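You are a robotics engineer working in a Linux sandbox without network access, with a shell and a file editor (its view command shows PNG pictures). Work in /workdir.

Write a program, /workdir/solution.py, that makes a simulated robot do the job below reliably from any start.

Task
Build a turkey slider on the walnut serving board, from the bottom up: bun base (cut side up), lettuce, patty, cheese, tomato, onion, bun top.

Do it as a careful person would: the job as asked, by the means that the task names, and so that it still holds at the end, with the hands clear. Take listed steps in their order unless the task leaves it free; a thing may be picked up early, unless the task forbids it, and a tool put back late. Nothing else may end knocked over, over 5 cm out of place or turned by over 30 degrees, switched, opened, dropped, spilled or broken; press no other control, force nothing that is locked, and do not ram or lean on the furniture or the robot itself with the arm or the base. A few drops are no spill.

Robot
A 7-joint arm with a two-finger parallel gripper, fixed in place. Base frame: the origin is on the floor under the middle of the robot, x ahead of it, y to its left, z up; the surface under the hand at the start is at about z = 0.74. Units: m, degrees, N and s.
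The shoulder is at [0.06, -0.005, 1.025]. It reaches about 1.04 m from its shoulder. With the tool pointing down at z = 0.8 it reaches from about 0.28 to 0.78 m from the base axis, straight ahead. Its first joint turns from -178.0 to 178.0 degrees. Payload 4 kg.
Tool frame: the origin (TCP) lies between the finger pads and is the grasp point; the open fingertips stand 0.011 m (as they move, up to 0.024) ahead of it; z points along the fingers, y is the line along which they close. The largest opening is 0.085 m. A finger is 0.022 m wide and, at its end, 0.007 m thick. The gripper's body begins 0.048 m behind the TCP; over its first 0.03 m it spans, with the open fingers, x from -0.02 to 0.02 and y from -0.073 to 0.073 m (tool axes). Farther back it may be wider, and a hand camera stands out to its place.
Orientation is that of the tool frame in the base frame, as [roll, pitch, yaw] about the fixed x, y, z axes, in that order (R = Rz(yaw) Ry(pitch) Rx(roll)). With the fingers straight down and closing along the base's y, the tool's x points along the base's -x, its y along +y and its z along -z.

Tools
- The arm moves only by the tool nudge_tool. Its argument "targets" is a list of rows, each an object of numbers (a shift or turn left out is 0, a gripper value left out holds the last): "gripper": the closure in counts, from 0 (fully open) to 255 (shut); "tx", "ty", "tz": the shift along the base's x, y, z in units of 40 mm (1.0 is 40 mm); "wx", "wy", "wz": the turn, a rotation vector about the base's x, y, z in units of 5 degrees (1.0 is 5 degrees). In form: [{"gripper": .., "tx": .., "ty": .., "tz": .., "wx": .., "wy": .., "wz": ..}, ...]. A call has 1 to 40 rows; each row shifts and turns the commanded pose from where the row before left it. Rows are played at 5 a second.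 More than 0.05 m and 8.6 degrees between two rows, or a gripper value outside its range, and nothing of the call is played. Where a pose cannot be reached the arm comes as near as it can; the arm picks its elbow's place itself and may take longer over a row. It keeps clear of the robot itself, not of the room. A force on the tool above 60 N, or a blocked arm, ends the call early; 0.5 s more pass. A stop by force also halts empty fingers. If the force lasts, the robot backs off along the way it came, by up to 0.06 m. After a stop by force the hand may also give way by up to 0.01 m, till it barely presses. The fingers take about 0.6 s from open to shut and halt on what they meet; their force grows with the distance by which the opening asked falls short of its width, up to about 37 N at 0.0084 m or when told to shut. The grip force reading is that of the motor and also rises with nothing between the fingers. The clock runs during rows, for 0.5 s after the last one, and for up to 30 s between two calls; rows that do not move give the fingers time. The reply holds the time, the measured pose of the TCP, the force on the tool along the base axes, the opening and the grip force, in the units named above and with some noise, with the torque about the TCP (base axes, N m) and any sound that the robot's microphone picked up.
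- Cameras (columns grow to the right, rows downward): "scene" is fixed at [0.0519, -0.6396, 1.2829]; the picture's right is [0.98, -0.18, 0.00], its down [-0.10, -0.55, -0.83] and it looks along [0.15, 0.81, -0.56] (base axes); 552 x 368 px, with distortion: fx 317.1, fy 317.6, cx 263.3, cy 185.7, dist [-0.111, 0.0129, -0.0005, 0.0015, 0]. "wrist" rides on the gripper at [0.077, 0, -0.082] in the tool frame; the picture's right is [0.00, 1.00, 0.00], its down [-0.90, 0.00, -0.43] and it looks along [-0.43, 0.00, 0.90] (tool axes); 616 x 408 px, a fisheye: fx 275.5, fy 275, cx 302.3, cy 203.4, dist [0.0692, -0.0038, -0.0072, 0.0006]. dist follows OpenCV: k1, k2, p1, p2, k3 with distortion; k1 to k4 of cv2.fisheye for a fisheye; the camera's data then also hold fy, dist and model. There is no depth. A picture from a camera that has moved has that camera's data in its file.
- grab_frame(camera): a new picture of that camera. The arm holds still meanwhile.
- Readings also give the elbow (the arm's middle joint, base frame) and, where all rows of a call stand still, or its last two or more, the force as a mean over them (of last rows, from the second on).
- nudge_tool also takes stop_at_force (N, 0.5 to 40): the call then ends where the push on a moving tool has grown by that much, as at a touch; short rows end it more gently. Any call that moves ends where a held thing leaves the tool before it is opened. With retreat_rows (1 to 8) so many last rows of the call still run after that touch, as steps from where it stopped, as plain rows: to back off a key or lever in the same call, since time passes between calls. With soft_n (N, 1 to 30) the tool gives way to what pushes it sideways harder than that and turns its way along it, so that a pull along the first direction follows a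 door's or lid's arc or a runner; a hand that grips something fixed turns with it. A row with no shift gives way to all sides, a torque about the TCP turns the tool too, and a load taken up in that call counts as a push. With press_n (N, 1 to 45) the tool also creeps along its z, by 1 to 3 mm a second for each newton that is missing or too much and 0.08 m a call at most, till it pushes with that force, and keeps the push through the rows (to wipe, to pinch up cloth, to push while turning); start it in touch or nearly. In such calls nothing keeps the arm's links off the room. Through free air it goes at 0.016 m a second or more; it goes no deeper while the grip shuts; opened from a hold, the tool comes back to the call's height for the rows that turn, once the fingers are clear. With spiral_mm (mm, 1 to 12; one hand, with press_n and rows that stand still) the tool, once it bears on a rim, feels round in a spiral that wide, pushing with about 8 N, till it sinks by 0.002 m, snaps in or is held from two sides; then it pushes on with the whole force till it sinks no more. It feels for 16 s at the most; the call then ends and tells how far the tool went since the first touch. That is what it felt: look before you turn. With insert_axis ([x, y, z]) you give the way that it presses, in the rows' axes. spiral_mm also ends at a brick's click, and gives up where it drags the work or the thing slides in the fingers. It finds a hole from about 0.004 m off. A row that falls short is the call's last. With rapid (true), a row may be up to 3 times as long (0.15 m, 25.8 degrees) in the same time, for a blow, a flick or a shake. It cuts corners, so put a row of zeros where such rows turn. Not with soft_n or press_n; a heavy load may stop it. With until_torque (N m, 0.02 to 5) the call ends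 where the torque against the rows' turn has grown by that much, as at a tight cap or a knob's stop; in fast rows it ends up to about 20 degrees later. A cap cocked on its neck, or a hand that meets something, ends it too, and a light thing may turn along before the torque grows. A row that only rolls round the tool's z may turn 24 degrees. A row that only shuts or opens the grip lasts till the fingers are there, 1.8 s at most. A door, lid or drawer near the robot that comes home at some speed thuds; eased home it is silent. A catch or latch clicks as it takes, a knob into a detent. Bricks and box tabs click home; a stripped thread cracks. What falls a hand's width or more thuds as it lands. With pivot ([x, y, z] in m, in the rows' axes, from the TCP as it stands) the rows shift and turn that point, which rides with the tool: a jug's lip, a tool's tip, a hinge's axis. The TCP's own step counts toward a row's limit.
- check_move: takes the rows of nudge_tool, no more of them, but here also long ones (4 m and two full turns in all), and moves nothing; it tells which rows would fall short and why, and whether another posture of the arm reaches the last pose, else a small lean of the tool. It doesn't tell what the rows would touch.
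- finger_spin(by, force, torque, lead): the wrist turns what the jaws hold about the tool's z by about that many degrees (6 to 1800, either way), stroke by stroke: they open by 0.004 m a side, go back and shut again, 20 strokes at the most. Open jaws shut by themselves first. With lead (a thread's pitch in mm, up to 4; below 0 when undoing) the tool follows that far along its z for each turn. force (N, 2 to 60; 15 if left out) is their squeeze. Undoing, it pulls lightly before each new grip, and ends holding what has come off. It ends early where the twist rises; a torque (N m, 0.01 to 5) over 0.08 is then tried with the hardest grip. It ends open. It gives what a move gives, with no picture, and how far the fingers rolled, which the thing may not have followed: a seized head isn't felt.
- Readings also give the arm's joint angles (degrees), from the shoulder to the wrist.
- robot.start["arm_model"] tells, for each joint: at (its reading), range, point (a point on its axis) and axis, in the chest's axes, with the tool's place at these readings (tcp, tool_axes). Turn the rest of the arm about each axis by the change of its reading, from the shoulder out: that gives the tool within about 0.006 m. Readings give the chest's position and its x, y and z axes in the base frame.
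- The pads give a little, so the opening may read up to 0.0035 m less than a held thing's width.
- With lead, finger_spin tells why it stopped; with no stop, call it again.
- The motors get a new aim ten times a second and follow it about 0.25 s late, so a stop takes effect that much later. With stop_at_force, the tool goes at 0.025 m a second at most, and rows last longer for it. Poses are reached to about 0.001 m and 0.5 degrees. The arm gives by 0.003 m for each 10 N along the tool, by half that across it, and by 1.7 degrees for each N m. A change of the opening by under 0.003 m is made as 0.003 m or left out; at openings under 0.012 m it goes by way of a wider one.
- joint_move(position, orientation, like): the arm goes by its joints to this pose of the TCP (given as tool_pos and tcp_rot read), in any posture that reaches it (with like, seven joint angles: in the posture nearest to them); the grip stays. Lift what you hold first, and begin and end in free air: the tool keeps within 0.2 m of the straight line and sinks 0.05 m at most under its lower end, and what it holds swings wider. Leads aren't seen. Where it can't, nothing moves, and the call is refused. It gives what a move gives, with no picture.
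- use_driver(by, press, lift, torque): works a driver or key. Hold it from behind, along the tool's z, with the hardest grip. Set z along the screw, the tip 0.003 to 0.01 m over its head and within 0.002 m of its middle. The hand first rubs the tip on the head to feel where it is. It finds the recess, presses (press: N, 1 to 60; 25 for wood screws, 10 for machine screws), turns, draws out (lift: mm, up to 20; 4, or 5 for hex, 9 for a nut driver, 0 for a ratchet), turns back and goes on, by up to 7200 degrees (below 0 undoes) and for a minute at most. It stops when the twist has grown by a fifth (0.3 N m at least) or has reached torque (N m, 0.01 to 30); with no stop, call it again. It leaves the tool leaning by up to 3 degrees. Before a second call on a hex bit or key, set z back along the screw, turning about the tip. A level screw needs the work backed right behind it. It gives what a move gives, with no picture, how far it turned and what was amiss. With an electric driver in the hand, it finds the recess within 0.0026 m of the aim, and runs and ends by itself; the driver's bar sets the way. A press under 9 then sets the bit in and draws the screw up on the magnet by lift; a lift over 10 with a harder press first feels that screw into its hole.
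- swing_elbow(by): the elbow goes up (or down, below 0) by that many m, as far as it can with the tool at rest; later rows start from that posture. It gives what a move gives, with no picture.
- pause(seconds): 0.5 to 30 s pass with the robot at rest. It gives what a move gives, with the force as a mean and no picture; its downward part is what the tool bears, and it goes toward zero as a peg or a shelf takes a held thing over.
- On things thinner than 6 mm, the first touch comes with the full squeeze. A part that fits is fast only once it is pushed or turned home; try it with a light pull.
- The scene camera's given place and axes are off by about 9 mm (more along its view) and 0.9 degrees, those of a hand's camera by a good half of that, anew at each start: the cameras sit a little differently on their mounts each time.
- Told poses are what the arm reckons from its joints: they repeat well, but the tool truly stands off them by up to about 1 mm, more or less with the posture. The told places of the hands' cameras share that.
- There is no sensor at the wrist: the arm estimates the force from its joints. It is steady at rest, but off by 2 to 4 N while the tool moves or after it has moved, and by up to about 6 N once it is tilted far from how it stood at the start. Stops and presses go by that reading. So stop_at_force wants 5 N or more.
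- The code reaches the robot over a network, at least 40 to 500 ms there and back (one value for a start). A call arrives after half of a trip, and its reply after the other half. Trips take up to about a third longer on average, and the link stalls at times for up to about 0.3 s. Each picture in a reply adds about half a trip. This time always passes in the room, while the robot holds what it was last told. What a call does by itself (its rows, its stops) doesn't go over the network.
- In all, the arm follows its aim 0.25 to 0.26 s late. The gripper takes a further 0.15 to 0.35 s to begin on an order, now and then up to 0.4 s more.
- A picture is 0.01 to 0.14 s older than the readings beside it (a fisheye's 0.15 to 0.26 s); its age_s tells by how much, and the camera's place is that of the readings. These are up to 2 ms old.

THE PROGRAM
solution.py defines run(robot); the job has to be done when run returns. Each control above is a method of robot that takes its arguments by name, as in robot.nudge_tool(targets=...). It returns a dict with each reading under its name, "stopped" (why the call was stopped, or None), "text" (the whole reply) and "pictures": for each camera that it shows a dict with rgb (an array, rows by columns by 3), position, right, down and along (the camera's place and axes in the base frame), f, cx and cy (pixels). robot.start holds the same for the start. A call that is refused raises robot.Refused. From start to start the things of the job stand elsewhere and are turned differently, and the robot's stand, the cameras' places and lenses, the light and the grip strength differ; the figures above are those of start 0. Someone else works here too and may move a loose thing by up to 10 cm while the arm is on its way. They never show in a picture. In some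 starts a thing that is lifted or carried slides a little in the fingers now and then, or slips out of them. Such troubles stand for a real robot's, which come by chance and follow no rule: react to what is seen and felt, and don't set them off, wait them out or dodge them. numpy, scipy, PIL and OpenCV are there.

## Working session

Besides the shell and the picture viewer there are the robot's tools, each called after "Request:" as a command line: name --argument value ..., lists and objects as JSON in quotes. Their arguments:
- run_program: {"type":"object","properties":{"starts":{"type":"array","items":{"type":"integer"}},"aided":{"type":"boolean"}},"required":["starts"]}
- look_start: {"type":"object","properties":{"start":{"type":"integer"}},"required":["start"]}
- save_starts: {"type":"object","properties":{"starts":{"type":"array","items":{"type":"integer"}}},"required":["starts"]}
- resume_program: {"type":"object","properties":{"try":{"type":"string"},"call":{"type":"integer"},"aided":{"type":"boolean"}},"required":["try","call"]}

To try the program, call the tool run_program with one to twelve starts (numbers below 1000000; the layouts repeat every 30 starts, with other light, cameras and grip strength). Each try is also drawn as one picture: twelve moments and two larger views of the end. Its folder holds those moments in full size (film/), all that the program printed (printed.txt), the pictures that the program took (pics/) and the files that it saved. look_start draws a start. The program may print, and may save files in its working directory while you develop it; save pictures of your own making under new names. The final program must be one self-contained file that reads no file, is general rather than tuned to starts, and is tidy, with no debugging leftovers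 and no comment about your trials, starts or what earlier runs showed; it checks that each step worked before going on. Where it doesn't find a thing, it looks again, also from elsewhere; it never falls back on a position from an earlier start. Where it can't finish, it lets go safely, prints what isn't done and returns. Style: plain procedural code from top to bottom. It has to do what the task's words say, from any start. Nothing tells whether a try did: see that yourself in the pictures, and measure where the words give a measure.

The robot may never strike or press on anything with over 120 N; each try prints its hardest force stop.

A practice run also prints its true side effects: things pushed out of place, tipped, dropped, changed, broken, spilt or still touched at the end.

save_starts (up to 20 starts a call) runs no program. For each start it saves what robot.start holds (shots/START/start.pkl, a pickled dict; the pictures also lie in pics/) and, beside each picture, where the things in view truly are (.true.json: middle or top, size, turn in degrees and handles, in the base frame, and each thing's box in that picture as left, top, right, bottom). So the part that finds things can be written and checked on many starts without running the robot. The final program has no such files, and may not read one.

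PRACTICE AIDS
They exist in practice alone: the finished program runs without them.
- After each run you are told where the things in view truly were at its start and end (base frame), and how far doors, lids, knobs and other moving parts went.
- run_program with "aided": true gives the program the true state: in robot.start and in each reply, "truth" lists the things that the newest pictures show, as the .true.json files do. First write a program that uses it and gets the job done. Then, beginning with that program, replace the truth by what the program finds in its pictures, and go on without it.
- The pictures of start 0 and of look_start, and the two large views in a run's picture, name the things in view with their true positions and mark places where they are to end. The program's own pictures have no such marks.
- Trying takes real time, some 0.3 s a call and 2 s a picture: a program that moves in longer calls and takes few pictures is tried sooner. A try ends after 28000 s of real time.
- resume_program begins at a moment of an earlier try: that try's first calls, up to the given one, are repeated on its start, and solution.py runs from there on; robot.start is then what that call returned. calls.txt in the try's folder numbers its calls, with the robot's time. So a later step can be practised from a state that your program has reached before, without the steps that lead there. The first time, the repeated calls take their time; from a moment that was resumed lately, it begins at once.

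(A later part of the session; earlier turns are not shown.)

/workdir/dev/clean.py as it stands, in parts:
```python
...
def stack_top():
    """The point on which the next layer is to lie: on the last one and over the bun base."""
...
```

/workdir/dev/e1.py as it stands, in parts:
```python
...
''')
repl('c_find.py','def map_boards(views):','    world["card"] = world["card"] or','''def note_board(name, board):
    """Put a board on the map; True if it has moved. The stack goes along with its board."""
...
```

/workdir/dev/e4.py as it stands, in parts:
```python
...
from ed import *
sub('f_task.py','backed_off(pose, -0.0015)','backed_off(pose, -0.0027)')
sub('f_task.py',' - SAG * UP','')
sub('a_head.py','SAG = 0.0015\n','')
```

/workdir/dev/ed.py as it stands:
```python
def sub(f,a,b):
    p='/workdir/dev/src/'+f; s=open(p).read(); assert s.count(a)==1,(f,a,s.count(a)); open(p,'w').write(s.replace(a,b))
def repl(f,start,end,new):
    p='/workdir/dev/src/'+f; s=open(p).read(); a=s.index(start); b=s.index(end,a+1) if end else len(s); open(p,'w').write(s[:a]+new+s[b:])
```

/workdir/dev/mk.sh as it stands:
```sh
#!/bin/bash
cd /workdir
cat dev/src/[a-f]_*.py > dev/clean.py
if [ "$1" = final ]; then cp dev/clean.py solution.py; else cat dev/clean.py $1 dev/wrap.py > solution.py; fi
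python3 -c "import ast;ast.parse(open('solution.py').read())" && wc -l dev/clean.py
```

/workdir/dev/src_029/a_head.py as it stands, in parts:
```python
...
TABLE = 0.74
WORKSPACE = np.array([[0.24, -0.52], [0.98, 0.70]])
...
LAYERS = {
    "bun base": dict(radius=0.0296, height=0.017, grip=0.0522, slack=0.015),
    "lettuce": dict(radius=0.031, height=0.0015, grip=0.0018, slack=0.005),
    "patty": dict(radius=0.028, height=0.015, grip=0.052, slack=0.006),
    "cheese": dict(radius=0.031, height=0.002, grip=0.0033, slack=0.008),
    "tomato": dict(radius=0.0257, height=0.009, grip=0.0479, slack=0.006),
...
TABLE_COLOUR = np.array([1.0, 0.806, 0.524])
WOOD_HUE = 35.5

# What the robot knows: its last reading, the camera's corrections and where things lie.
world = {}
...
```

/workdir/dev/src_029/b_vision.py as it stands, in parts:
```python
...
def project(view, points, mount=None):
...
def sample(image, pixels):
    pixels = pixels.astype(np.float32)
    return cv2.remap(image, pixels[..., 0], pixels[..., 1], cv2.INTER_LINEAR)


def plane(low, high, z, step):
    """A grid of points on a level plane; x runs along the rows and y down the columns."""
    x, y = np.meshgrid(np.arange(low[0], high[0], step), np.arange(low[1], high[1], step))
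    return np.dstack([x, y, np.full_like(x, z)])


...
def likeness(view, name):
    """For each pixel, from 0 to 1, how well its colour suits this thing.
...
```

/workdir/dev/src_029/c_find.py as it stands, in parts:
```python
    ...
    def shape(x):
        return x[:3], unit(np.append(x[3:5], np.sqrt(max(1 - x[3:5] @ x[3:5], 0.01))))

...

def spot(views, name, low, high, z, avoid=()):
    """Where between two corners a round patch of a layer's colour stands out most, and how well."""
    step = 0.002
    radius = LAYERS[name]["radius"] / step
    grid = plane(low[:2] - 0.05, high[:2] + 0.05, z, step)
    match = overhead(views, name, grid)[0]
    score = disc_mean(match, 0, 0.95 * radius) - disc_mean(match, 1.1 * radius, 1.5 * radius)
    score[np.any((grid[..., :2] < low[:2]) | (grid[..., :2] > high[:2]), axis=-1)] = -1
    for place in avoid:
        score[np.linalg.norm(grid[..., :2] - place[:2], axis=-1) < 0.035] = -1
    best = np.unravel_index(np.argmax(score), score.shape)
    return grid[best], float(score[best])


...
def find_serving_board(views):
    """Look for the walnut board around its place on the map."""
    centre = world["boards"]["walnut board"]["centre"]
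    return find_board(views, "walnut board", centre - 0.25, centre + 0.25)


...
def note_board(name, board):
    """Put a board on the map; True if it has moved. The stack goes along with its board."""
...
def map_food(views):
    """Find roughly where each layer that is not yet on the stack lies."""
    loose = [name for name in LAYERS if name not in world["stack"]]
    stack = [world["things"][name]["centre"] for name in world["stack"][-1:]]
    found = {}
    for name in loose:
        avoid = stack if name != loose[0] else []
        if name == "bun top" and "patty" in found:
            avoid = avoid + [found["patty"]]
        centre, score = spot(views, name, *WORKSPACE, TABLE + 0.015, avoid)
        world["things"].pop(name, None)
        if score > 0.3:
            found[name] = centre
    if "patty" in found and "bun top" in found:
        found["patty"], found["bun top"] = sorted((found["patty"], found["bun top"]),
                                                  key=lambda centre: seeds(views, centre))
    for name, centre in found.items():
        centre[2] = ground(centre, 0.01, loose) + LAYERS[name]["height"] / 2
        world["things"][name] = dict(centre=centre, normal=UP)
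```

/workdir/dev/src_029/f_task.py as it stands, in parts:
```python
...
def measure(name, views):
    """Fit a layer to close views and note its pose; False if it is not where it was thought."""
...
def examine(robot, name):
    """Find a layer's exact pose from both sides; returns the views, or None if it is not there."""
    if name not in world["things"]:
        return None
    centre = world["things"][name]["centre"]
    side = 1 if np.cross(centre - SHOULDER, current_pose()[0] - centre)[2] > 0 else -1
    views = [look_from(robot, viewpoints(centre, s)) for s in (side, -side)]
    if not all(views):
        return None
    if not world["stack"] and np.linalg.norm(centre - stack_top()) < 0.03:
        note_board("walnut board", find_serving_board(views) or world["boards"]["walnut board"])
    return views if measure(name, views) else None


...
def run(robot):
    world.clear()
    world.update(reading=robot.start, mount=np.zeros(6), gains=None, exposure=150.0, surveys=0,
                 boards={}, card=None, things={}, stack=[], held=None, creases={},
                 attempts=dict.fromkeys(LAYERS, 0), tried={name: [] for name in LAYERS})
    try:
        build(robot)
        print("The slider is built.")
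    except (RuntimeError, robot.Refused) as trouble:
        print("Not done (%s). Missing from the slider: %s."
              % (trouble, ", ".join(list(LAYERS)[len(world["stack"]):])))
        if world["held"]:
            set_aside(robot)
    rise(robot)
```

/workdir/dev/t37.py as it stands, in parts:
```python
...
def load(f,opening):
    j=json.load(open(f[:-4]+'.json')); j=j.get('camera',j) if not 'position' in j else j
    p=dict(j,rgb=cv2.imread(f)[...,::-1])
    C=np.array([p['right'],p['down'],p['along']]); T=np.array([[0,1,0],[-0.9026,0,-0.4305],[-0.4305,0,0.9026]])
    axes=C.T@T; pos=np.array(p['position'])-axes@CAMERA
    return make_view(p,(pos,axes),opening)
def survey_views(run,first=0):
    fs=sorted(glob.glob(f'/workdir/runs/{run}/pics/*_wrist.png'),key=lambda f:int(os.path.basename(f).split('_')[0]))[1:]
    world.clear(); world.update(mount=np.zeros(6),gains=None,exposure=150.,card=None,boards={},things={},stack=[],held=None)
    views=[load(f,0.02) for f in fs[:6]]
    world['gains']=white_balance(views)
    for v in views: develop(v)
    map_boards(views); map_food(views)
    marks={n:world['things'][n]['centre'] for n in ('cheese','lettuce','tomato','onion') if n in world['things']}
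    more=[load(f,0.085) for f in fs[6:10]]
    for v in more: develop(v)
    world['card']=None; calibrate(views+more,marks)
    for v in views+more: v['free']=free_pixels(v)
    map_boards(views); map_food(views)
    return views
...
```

```bash
cd /workdir; cat > dev/t38.py <<'E'
import os; os.environ['OMP_NUM_THREADS']='1'
exec(open('/workdir/dev/t37.py').read().split("if __name__")[0])
import pickle, multiprocessing as mp
cv2.setNumThreads(1)
KEY={'bun base':'bun base','lettuce':'lettuce leaf','patty':'fried turkey patty','cheese':'cheese slice','tomato':'tomato slice','onion':'red onion slice','bun top':'bun top'}
def truth(s):
    T={}
    for k in (s%30,s%30+30):
        for f in glob.glob(f'/workdir/shots/{k}/pics/*.true.json'):
            for t in json.load(open(f))['things']: T[t['name']]=np.array(t['centre'])
    return T
def one(run):
    try:
        views=survey_views(run)
    except Exception as e: return run,None
    T=truth(int(run.split('start')[1])); out={}
    for n,k in KEY.items():
        if k not in T: continue
        c=T[k]; t=spot(views,n,c-0.015,c+0.015,TABLE+0.015)
        av=[c]+([T[KEY[m]] for m in ('patty','bun top') if KEY[m] in T] if n in('patty','bun top') else [])
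        f=spot(views,n,*WORKSPACE,TABLE+0.015,av)
        out[n]=(t[1],f[1],f[0][:2].round(2).tolist())
    return run,out
if __name__=='__main__':
    runs=[os.path.basename(d) for p in sys.argv[2:] for d in sorted(glob.glob(f'/workdir/runs/{p}_start*'))]
    with mp.Pool(2) as P: R=dict(P.map(one,runs))
    pickle.dump(R,open(sys.argv[1],'wb'))
    print(len(R),'failed',[r for r,o in R.items() if o is None])
    for n in KEY:
        v=[(o[n][0],o[n][1],r,o[n][2]) for r,o in R.items() if o and n in o]
        print(n,'true',np.percentile([x[0] for x in v],[0,5,25,50]).round(2),'false',np.percentile([x[1] for x in v],[50,75,95,100]).round(2))
        print('   ',[(round(a,2),round(b,2),r,p) for a,b,r,p in sorted(v,key=lambda x:x[0]-x[1])[:4]])
E
time timeout 570 python3 dev/t38.py dev/m1.pkl 029 030 031 020 021 022
```

```text
72 failed []
bun base true [0.47 0.7  0.8  0.85] false [0.15 0.27 0.43 0.61]
    [(0.48, 0.61, '031_start54321', [0.26, -0.11]), (0.47, 0.32, '020_start215', [0.89, 0.7]), (0.47, 0.18, '029_start305', [0.41, 0.22]), (0.86, 0.48, '029_start306', [0.88, 0.68])]
lettuce true [0.82 0.83 0.84 0.85] false [0.17 0.18 0.19 0.2 ]
    [(0.82, 0.2, '020_start210', [0.58, 0.31]), (0.83, 0.2, '030_start316', [0.6, 0.53]), (0.83, 0.19, '021_start224', [0.5, 0.48]), (0.84, 0.2, '031_start329', [0.53, 0.45])]
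patty true [0.86 0.89 0.91 0.93] false [0.34 0.36 0.4  0.42]
    [(0.9, 0.4, '021_start231', [0.61, 0.05]), (0.92, 0.42, '021_start229', [0.54, -0.09]), (0.91, 0.4, '020_start212', [0.61, 0.11]), (0.91, 0.4, '030_start319', [0.54, -0.09])]
cheese true [0.84 0.89 0.89 0.9 ] false [0.1  0.11 0.12 0.13]
    [(0.84, 0.1, '021_start229', [0.61, -0.35]), (0.89, 0.13, '021_start224', [0.54, -0.03]), (0.89, 0.12, '020_start213', [0.49, -0.23]), (0.89, 0.11, '031_start326', [0.51, -0.26])]
tomato true [0.75 0.82 0.87 0.95] false [0.05 0.06 0.09 0.1 ]
    [(0.75, 0.06, '020_start213', [0.7, 0.07]), (0.81, 0.06, '022_start3003', [0.7, 0.07]), (0.83, 0.06, '029_start303', [0.7, 0.07]), (0.81, 0.05, '022_start239', [0.42, 0.01])]
onion true [0.79 0.82 0.85 0.94] false [0.01 0.01 0.02 0.04]
    [(0.79, 0.0, '022_start237', [0.67, 0.23]), (0.83, 0.03, '029_start300', [0.38, 0.23]), (0.82, 0.01, '020_start213', [0.61, -0.02]), (0.83, 0.02, '022_start6006', [0.54, -0.35])]
bun top true [0.9  0.92 0.93 0.96] false [0.2  0.23 0.25 0.3 ]
    [(0.93, 0.3, '029_start305', [0.44, 0.21]), (0.93, 0.27, '021_start229', [0.54, -0.09]), (0.93, 0.26, '020_start215', [0.44, 0.21]), (0.9, 0.23, '021_start228', [0.5, -0.01])]
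real	5m0.055s
user	9m19.988s
sys	0m8.220s
```

```bash
cd /workdir; cat > dev/t39.py <<'E'
exec(open('/workdir/dev/t38.py').read().split("def one")[0])
rows=[]
for run in sys.argv[1:]:
    views=survey_views(run); c=truth(int(run.split('start')[1]))['bun base']
    g=plane(c-0.06,c+0.06,c[2]+0.006,0.0007); cells=[]; ms=[]
    for v in sorted(views,key=lambda v:np.linalg.norm(v['position']-c))[:4]:
        px=project(v,g); fr=sample(v['free'],px)[...,None]
        cells.append(np.clip(sample(v['raw'],px)/255,0,1)[...,::-1]*(0.3+0.7*fr)); cells.append(np.dstack([sample(likeness(v,'bun base'),px)]*3))
        core=project(v,plane(c-0.016,c+0.016,c[2]+0.008,0.002))
        print(run,'raw',np.median(sample(v['raw'],core).reshape(-1,3),0),'hsv',[round(float(np.median(sample(x,core))),2) for x in v['hsv']],'wood',round(float(np.median(sample(v['wood hue'],core))),1))
    rows.append(np.hstack(cells))
h=min(r.shape[1] for r in rows); cv2.imwrite('/workdir/dev/s.png',(np.vstack([r[:,:h] for r in rows])*255).astype(np.uint8))
E
python3 dev/t39.py 031_start54321 020_start215 029_start305 030_start321; python3 - <<'E'
import pickle
R=pickle.load(open('/workdir/dev/m1.pkl','rb'))
print([(round(o['bun base'][0],2),r) for r,o in sorted(R.items(),key=lambda x:x[1]['bun base'][0])[:8]])
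print([(round(o['bun base'][1],2),r,o['bun base'][2]) for r,o in sorted(R.items(),key=lambda x:-x[1]['bun base'][1])[:12]])
E
```

```text
031_start54321 raw [254.48  240.675 166.448] hsv [56.11, 0.29, 1.14] wood 35.5
031_start54321 raw [228.54  188.205 124.052] hsv [41.46, 0.38, 1.21] wood 35.1
031_start54321 raw [219.959 191.181 128.975] hsv [43.79, 0.37, 1.21] wood 35.5
031_start54321 raw [234.73  204.099 137.655] hsv [43.96, 0.37, 1.26] wood 35.5
020_start215 raw [136.591  90.877  45.986] hsv [31.82, 0.62, 1.07] wood 34.7
020_start215 raw [165.357 116.85   67.853] hsv [32.17, 0.53, 1.28] wood 35.3
020_start215 raw [18.676 14.633 10.697] hsv [31.84, 0.32, 0.13] wood 35.5
020_start215 raw [159.907 105.034  56.828] hsv [34.19, 0.51, 1.21] wood 35.2
029_start305 raw [136.051  85.948  38.272] hsv [31.26, 0.69, 1.05] wood 34.7
029_start305 raw [163.592 110.663  61.619] hsv [30.95, 0.57, 1.31] wood 35.6
029_start305 raw [6.164 5.419 4.338] hsv [33.2, 0.24, 0.05] wood 35.2
029_start305 raw [12.487  9.167  6.349] hsv [27.38, 0.4, 0.1] wood 35.4
030_start321 raw [183.743 159.04  102.054] hsv [43.24, 0.35, 1.27] wood 35.1
030_start321 raw [171.61  145.584  92.325] hsv [41.78, 0.37, 1.24] wood 35.2
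030_start321 raw [187.537 161.179 102.746] hsv [42.49, 0.36, 1.27] wood 35.6
030_start321 raw [173.083 147.936  93.948] hsv [42.18, 0.37, 1.32] wood 35.7
[(0.47, '020_start215'), (0.47, '029_start305'), (0.48, '031_start54321'), (0.7, '030_start321'), (0.7, '020_start210'), (0.7, '029_start300'), (0.71, '021_start231'), (0.71, '030_start318')]
[(0.61, '031_start54321', [0.26, -0.11]), (0.48, '029_start306', [0.88, 0.68]), (0.47, '022_start3003', [0.89, 0.67]), (0.43, '031_start250001', [0.89, 0.67]), (0.42, '022_start1001', [0.89, 0.63]), (0.42, '022_start236', [0.89, 0.69]), (0.39, '030_start316', [0.9, -0.5]), (0.37, '030_start319', [0.89, 0.67]), (0.36, '030_start314', [0.91, -0.5]), (0.35, '029_start311', [0.89, 0.67]), (0.35, '022_start237', [0.89, 0.68]), (0.33, '021_start229', [0.88, 0.67])]
```

View /workdir/dev/s.png

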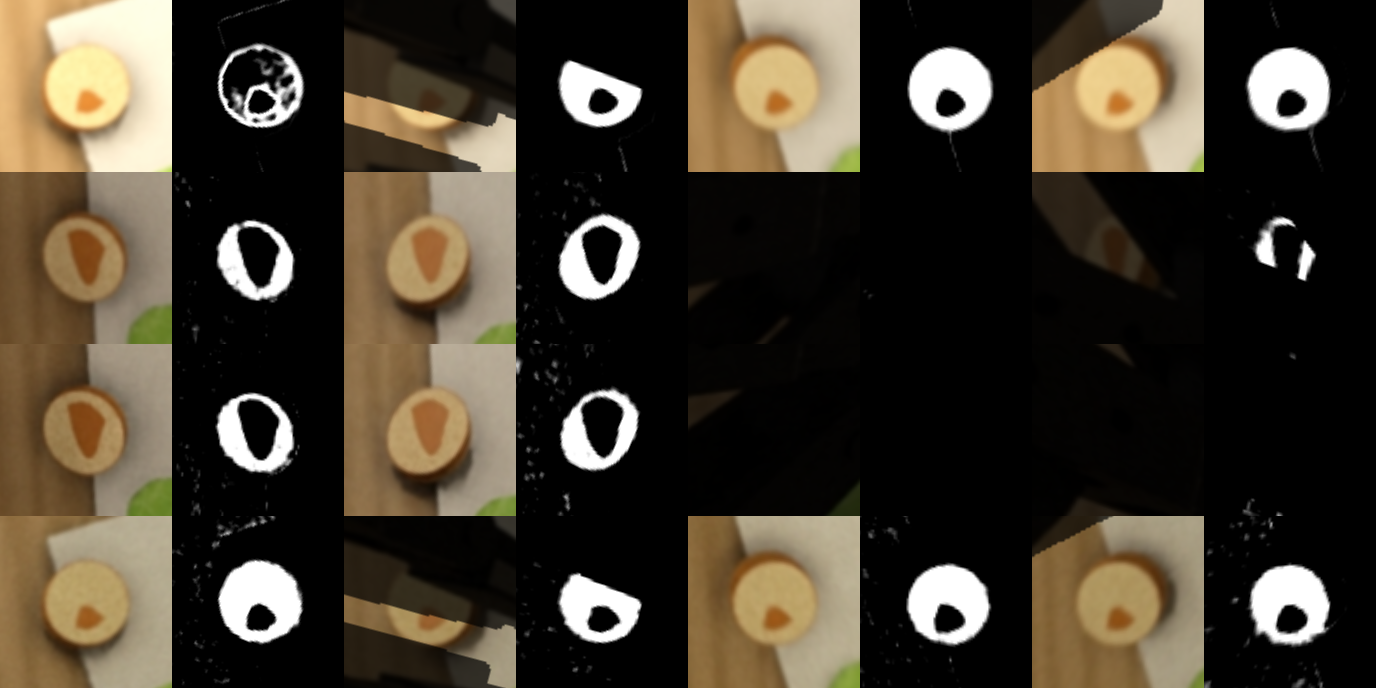

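```bash
cd /workdir; python3 - <<'E'
import sys; sys.path.insert(0,'dev')
from ed import *
sub('a_head.py','WOOD_HUE = 35.5\n','WOOD_HUE = 35.5\nFAINTEST_MATCH = 0.2\n')
sub('a_head.py','grip=0.0033, slack=0.008','grip=0.0033, slack=0.006')
sub('c_find.py','''def spot(views, name, low, high, z, avoid=()):
    """Where between two corners a round patch of a layer's colour stands out most, and how well."""
''','''def spot(views, name, low, high, z, avoid=(), doubted=()):
    """Where between two corners a round patch of a layer's colour stands out most, and how well.

    Places to avoid are left out; doubted ones count for less.
    """
''')
sub('c_find.py','''    score[np.any((grid[..., :2] < low[:2])''','''    for place in doubted:
        near = np.linalg.norm(grid[..., :2] - place[:2], axis=-1) < 0.035
        score[near] = (score[near] + FAINTEST_MATCH) / 2
    score[np.any((grid[..., :2] < low[:2])''')
sub('c_find.py','TABLE + 0.015, avoid)','TABLE + 0.015, avoid, world["doubted"][name])')
sub('c_find.py','        if score > 0.3:\n','        if score > FAINTEST_MATCH:\n')
sub('f_task.py','''    if not all(views):
        return None
    if not world["stack"] and np.linalg.norm(centre - stack_top()) < 0.03:
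        note_board("walnut board", find_serving_board(views) or world["boards"]["walnut board"])
    return views if measure(name, views) else None
''','''    if not (all(views) and measure(name, views)):
        world["doubted"][name].append(centre)
        return None
    if not world["stack"] and np.linalg.norm(centre - stack_top()) < 0.03:
        note_board("walnut board", find_serving_board(views) or world["boards"]["walnut board"])
    return views
''')
sub('f_task.py','''                 attempts=dict.fromkeys(LAYERS, 0), tried={name: [] for name in LAYERS})''','''                 attempts=dict.fromkeys(LAYERS, 0), tried={name: [] for name in LAYERS},
                 doubted={name: [] for name in LAYERS})''')
E
cat > dev/x6.py <<'E'


_lip = lies_in_place
def lies_in_place(name):
    ok = _lip(name)
    if ok and name == "cheese" and not world.get("forced"):
        world["forced"] = True
        return False
    return ok
E
dev/mk.sh dev/x6.py; sed -n '/^def examine/,/^def lies/p' dev/clean.py; sed -n '/^def settle/,/^def measure/p' dev/clean.py | head -3
```

```text
1184 dev/clean.py
def examine(robot, name):
    """Find a layer's exact pose from both sides; returns the views, or None if it is not there."""
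    if name not in world["things"]:
        return None
    centre = world["things"][name]["centre"]
    side = 1 if np.cross(centre - SHOULDER, current_pose()[0] - centre)[2] > 0 else -1
    views = [look_from(robot, viewpoints(centre, s)) for s in (side, -side)]
    if not (all(views) and measure(name, views)):
        world["doubted"][name].append(centre)
        return None
    if not world["stack"] and np.linalg.norm(centre - stack_top()) < 0.03:
        note_board("walnut board", find_serving_board(views) or world["boards"]["walnut board"])
    return views


def lies_in_place(name):
def settle(name, centre, normal):
    """Lay a layer exactly on its support if it was seen lying about level on it."""
    half = LAYERS[name]["height"] / 2
```

```bash
cd /workdir; python3 - <<'E'
import sys; sys.path.insert(0,'dev')
from ed import *
sub('f_task.py','''    if not (all(views) and measure(name, views)):
        world["doubted"][name].append(centre)
        return None
    if not world["stack"] and np.linalg.norm(centre - stack_top()) < 0.03:
        note_board("walnut board", find_serving_board(views) or world["boards"]["walnut board"])
    return views
''','''    if all(views) and not world["stack"] and np.linalg.norm(centre - stack_top()) < 0.03:
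        note_board("walnut board", find_serving_board(views) or world["boards"]["walnut board"])
    if all(views) and measure(name, views):
        return views
    world["doubted"][name].append(centre)
    return None
''')
E
dev/mk.sh dev/x6.py; sed -i 's/stack=\[\],held=None)/stack=[],held=None,doubted={n:[] for n in LAYERS})/' dev/t37.py dev/rep.py; python3 - <<'E'
exec(open('/workdir/dev/t37.py').read().split("if __name__")[0])
views=survey_views('031_start54321')
for k in range(3):
    c=world['things']['bun base']['centre']; print(c, spot(views,'bun base',*WORKSPACE,TABLE+0.015,(),world['doubted']['bun base'])[1])
    world['doubted']['bun base'].append(c); map_food(views)
E
```

```text
1184 dev/clean.py
[ 0.264 -0.114  0.748] 0.6116960048675537
[0.518 0.322 0.757] 0.4801340401172638
[ 0.264 -0.114  0.748] 0.4058479964733124
```

Request:
run_program --starts '[54321,328,305,302,312,316]' --aided true

```text
start 54321: the program ran to its end; ended at 426 s after 225 calls; force stops 0; side effects: none; picture: runs/032_start54321/film.png
truly, at the start (base frame, m): bun base middle [0.514, 0.318, 0.758]; lettuce leaf middle [0.591, 0.406, 0.75], its own corners [[0.581, 0.443, 0.751], [0.556, 0.393, 0.751], [0.6, 0.37, 0.751], [0.627, 0.42, 0.751]], 100% lying open; fried turkey patty middle [0.466, -0.038, 0.747]; cheese slice middle [0.547, -0.216, 0.75], its own corners [[0.526, -0.184, 0.75], [0.515, -0.237, 0.75], [0.568, -0.248, 0.75], [0.579, -0.195, 0.75]], 100% lying open; tomato slice middle [0.682, 0.329, 0.753]; red onion slice middle [0.419, 0.144, 0.744]; bun top middle [0.706, 0.072, 0.752]; walnut serving board middle [0.569, 0.1, 0.748], turned -90.0 degrees; prep board middle [0.619, 0.345, 0.744], turned -107.0 degrees
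truly, at the end (base frame, m): bun base middle [0.568, 0.098, 0.765]; lettuce leaf middle [0.568, 0.098, 0.774], its own corners [[0.591, 0.128, 0.775], [0.537, 0.116, 0.776], [0.547, 0.068, 0.775], [0.601, 0.078, 0.775]], 100% lying open; fried turkey patty middle [0.568, 0.097, 0.781]; cheese slice middle [0.567, 0.098, 0.791], its own corners [[0.535, 0.116, 0.792], [0.547, 0.067, 0.787], [0.6, 0.08, 0.788], [0.588, 0.129, 0.791]], 100% lying open; tomato slice middle [0.568, 0.095, 0.799]; bun top middle [0.57, 0.094, 0.824]; walnut serving board middle [0.569, 0.1, 0.748], turned -90.0 degrees; prep board middle [0.611, -0.186, 0.744], turned -110.0 degrees; recipe card middle [0.877, 0.013, 0.873], turned -95.0 degrees; prep board middle [0.618, 0.346, 0.744], turned -108.0 degrees
The slider is built.

start 328: the program ran to its end; ended at 453 s after 208 calls; force stops 0; side effects: none; picture: runs/032_start328/film.png
truly, at the start (base frame, m): bun base middle [0.638, 0.315, 0.758]; lettuce leaf middle [0.497, 0.381, 0.75], its own corners [[0.471, 0.409, 0.751], [0.472, 0.353, 0.751], [0.522, 0.353, 0.751], [0.523, 0.409, 0.751]], 100% lying open; fried turkey patty middle [0.655, 0.055, 0.747]; cheese slice middle [0.537, -0.28, 0.75], its own corners [[0.51, -0.253, 0.75], [0.511, -0.307, 0.75], [0.565, -0.306, 0.75], [0.564, -0.252, 0.75]], 100% lying open; tomato slice middle [0.555, 0.448, 0.753]; red onion slice middle [0.677, -0.216, 0.753]; bun top middle [0.705, -0.12, 0.757]; walnut serving board middle [0.493, 0.037, 0.748], turned 57.0 degrees; prep board middle [0.551, 0.34, 0.744], turned -80.0 degrees
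truly, at the end (base frame, m): bun base middle [0.492, 0.038, 0.765]; lettuce leaf middle [0.492, 0.039, 0.774], its own corners [[0.463, 0.064, 0.774], [0.471, 0.009, 0.776], [0.52, 0.015, 0.775], [0.515, 0.07, 0.777]], 100% lying open; fried turkey patty middle [0.492, 0.039, 0.781]; cheese slice middle [0.492, 0.035, 0.791], its own corners [[0.462, 0.057, 0.793], [0.469, 0.007, 0.792], [0.522, 0.015, 0.794], [0.515, 0.061, 0.788]], 99% lying open; tomato slice middle [0.492, 0.037, 0.799]; bun top middle [0.492, 0.037, 0.824]; walnut serving board middle [0.493, 0.037, 0.748], turned 57.0 degrees; prep board middle [0.593, -0.236, 0.744], turned -97.0 degrees
The slider is built.

start 305: the program ran to its end; ended at 467 s after 210 calls; force stops 0; side effects: none; picture: runs/032_start305/film.png
truly, at the start (base frame, m): bun base middle [0.44, 0.209, 0.757]; lettuce leaf middle [0.503, 0.284, 0.75], its own corners [[0.484, 0.317, 0.751], [0.473, 0.263, 0.751], [0.522, 0.251, 0.751], [0.535, 0.305, 0.751]], 100% lying open; fried turkey patty middle [0.517, -0.303, 0.756]; cheese slice middle [0.418, -0.301, 0.75], its own corners [[0.389, -0.277, 0.75], [0.394, -0.33, 0.75], [0.448, -0.326, 0.75], [0.443, -0.271, 0.75]], 100% lying open; tomato slice middle [0.7, 0.067, 0.745]; red onion slice middle [0.588, -0.139, 0.749]; bun top middle [0.689, -0.122, 0.752]; walnut serving board middle [0.52, 0.006, 0.748], turned 19.0 degrees; prep board middle [0.47, -0.254, 0.744], turned -93.0 degrees
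truly, at the end (base frame, m): lettuce leaf middle [0.522, 0.008, 0.773], its own corners [[0.496, 0.036, 0.774], [0.497, -0.019, 0.773], [0.547, -0.019, 0.774], [0.548, 0.036, 0.773]], 100% lying open; fried turkey patty middle [0.52, 0.009, 0.781]; cheese slice middle [0.522, 0.006, 0.792], its own corners [[0.496, -0.018, 0.796], [0.55, -0.017, 0.793], [0.548, 0.033, 0.792], [0.493, 0.03, 0.791]], 100% lying open; tomato slice middle [0.523, 0.007, 0.8]; bun top middle [0.522, 0.013, 0.824]; walnut serving board middle [0.52, 0.005, 0.748], turned 19.0 degrees; prep board middle [0.471, -0.253, 0.744], turned -92.0 degrees; prep board middle [0.546, 0.231, 0.744], turned -93.0 degrees; recipe card middle [0.883, -0.085, 0.873], turned -86.0 degrees
The slider is built.

start 302: the program ran to its end; ended at 503 s after 222 calls; force stops 0; side effects: none; picture: runs/032_start302/film.png
truly, at the start (base frame, m): bun base middle [0.499, 0.308, 0.758]; lettuce leaf middle [0.566, 0.396, 0.75], its own corners [[0.56, 0.434, 0.751], [0.53, 0.387, 0.751], [0.572, 0.36, 0.751], [0.603, 0.406, 0.751]], 100% lying open; fried turkey patty middle [0.52, 0.126, 0.747]; cheese slice middle [0.534, -0.26, 0.75], its own corners [[0.496, -0.252, 0.75], [0.526, -0.297, 0.75], [0.571, -0.268, 0.75], [0.542, -0.222, 0.75]], 100% lying open; tomato slice middle [0.689, 0.348, 0.753]; red onion slice middle [0.642, -0.2, 0.753]; bun top middle [0.463, -0.13, 0.761]; walnut serving board middle [0.661, 0.069, 0.748], turned 100.0 degrees; prep board middle [0.558, -0.194, 0.744], turned -65.0 degrees; prep board middle [0.587, 0.333, 0.744], turned -113.0 degrees; recipe card middle [0.862, -0.001, 0.873], turned -85.0 degrees
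truly, at the end (base frame, m): bun base middle [0.661, 0.07, 0.765]; lettuce leaf middle [0.66, 0.071, 0.774], its own corners [[0.684, 0.1, 0.774], [0.629, 0.091, 0.776], [0.636, 0.042, 0.774], [0.691, 0.049, 0.777]], 100% lying open; fried turkey patty middle [0.66, 0.071, 0.781]; cheese slice middle [0.66, 0.073, 0.792], its own corners [[0.63, 0.095, 0.792], [0.636, 0.045, 0.793], [0.69, 0.052, 0.796], [0.684, 0.102, 0.792]], 100% lying open; tomato slice middle [0.66, 0.073, 0.799]; bun top middle [0.662, 0.072, 0.824]; walnut serving board middle [0.661, 0.069, 0.748], turned 100.0 degrees; prep board middle [0.588, 0.332, 0.744], turned -113.0 degrees; recipe card middle [0.862, -0.001, 0.873], turned -85.0 degrees; prep board middle [0.558, -0.193, 0.744], turned -65.0 degrees
The slider is built.

start 312: the program ran to its end; ended at 444 s after 210 calls; force stops 0; side effects: none; picture: runs/032_start312/film.png
truly, at the start (base frame, m): bun base middle [0.65, 0.119, 0.758]; lettuce leaf middle [0.597, 0.26, 0.75], its own corners [[0.585, 0.297, 0.751], [0.563, 0.246, 0.751], [0.608, 0.225, 0.751], [0.632, 0.275, 0.751]], 100% lying open; fried turkey patty middle [0.423, -0.196, 0.752]; cheese slice middle [0.52, -0.343, 0.75], its own corners [[0.486, -0.326, 0.75], [0.503, -0.377, 0.75], [0.554, -0.361, 0.75], [0.538, -0.309, 0.75]], 100% lying open; tomato slice middle [0.568, 0.189, 0.753]; red onion slice middle [0.591, -0.215, 0.753]; bun top middle [0.871, -0.323, 0.752]; walnut serving board middle [0.678, -0.056, 0.748], turned -7.0 degrees; prep board middle [0.561, -0.286, 0.744], turned -80.0 degrees; prep board middle [0.628, 0.201, 0.744], turned -104.0 degrees
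truly, at the end (base frame, m): bun base middle [0.678, -0.056, 0.765]; lettuce leaf middle [0.679, -0.056, 0.774], its own corners [[0.709, -0.033, 0.775], [0.654, -0.029, 0.775], [0.649, -0.078, 0.775], [0.704, -0.084, 0.776]], 100% lying open; fried turkey patty middle [0.679, -0.055, 0.781]; cheese slice middle [0.678, -0.058, 0.791], its own corners [[0.649, -0.081, 0.792], [0.701, -0.086, 0.792], [0.707, -0.036, 0.792], [0.653, -0.03, 0.791]], 100% lying open; tomato slice middle [0.68, -0.057, 0.799]; bun top middle [0.678, -0.056, 0.823]; walnut serving board middle [0.678, -0.056, 0.748], turned -7.0 degrees; prep board middle [0.561, -0.286, 0.744], turned -80.0 degrees; recipe card middle [0.915, 0.01, 0.873], turned -87.0 degrees; prep board middle [0.628, 0.202, 0.744], turned -104.0 degrees
The slider is built.

start 316: the program ran to its end; ended at 439 s after 209 calls; force stops 0; side effects: none; picture: runs/032_start316/film.png
truly, at the start (base frame, m): bun base middle [0.466, 0.428, 0.749]; lettuce leaf middle [0.615, 0.559, 0.75], its own corners [[0.599, 0.594, 0.751], [0.583, 0.54, 0.751], [0.63, 0.525, 0.751], [0.648, 0.577, 0.751]], 100% lying open; fried turkey patty middle [0.462, 0.303, 0.747]; cheese slice middle [0.521, -0.055, 0.75], its own corners [[0.493, -0.029, 0.75], [0.495, -0.083, 0.75], [0.549, -0.082, 0.75], [0.548, -0.027, 0.75]], 100% lying open; tomato slice middle [0.643, 0.411, 0.753]; red onion slice middle [0.488, 0.022, 0.753]; bun top middle [0.779, 0.029, 0.752]; walnut serving board middle [0.613, 0.236, 0.748], turned 101.0 degrees
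truly, at the end (base frame, m): bun base middle [0.611, 0.234, 0.765]; lettuce leaf middle [0.611, 0.234, 0.774], its own corners [[0.626, 0.269, 0.774], [0.576, 0.245, 0.777], [0.596, 0.2, 0.775], [0.647, 0.222, 0.775]], 100% lying open; fried turkey patty middle [0.612, 0.234, 0.781]; cheese slice middle [0.611, 0.233, 0.792], its own corners [[0.576, 0.247, 0.792], [0.594, 0.201, 0.794], [0.645, 0.22, 0.794], [0.627, 0.267, 0.794]], 100% lying open; tomato slice middle [0.61, 0.233, 0.799]; bun top middle [0.61, 0.235, 0.824]; walnut serving board middle [0.613, 0.236, 0.748], turned 101.0 degrees; prep board middle [0.653, 0.502, 0.744], turned -98.0 degrees; recipe card middle [0.885, 0.302, 0.873], turned -89.0 degrees; prep board middle [0.577, -0.01, 0.744], turned -97.0 degrees
The slider is built.
```

```bash
cd /workdir; dev/mk.sh final; cp solution.py dev/final_033.py; rm -rf dev/src_033; cp -r dev/src dev/src_033; grep -n "pickle\|open(\|truth\|forced\|_say\|_lip" solution.py; diff dev/final_029.py solution.py; awk 'length>104{print FNR": "length}' solution.py
```

```text
1184 dev/clean.py
32c32
<     "cheese": dict(radius=0.031, height=0.002, grip=0.0033, slack=0.008),
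---
>     "cheese": dict(radius=0.031, height=0.002, grip=0.0033, slack=0.006),
55a56
> FAINTEST_MATCH = 0.2
417,418c418,422
< def spot(views, name, low, high, z, avoid=()):
<     """Where between two corners a round patch of a layer's colour stands out most, and how well."""
---
> def spot(views, name, low, high, z, avoid=(), doubted=()):
>     """Where between two corners a round patch of a layer's colour stands out most, and how well.
> 
>     Places to avoid are left out; doubted ones count for less.
>     """
423a428,430
>     for place in doubted:
>         near = np.linalg.norm(grid[..., :2] - place[:2], axis=-1) < 0.035
>         score[near] = (score[near] + FAINTEST_MATCH) / 2
525c532
<         centre, score = spot(views, name, *WORKSPACE, TABLE + 0.015, avoid)
---
>         centre, score = spot(views, name, *WORKSPACE, TABLE + 0.015, avoid, world["doubted"][name])
527c534
<         if score > 0.3:
---
>         if score > FAINTEST_MATCH:
929,931c936
<     if not all(views):
<         return None
<     if not world["stack"] and np.linalg.norm(centre - stack_top()) < 0.03:
---
>     if all(views) and not world["stack"] and np.linalg.norm(centre - stack_top()) < 0.03:
933c938,941
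<     return views if measure(name, views) else None
---
>     if all(views) and measure(name, views):
>         return views
>     world["doubted"][name].append(centre)
>     return None
1166c1174,1175
<                  attempts=dict.fromkeys(LAYERS, 0), tried={name: [] for name in LAYERS})
---
>                  attempts=dict.fromkeys(LAYERS, 0), tried={name: [] for name in LAYERS},
>                  doubted={name: [] for name in LAYERS})
```

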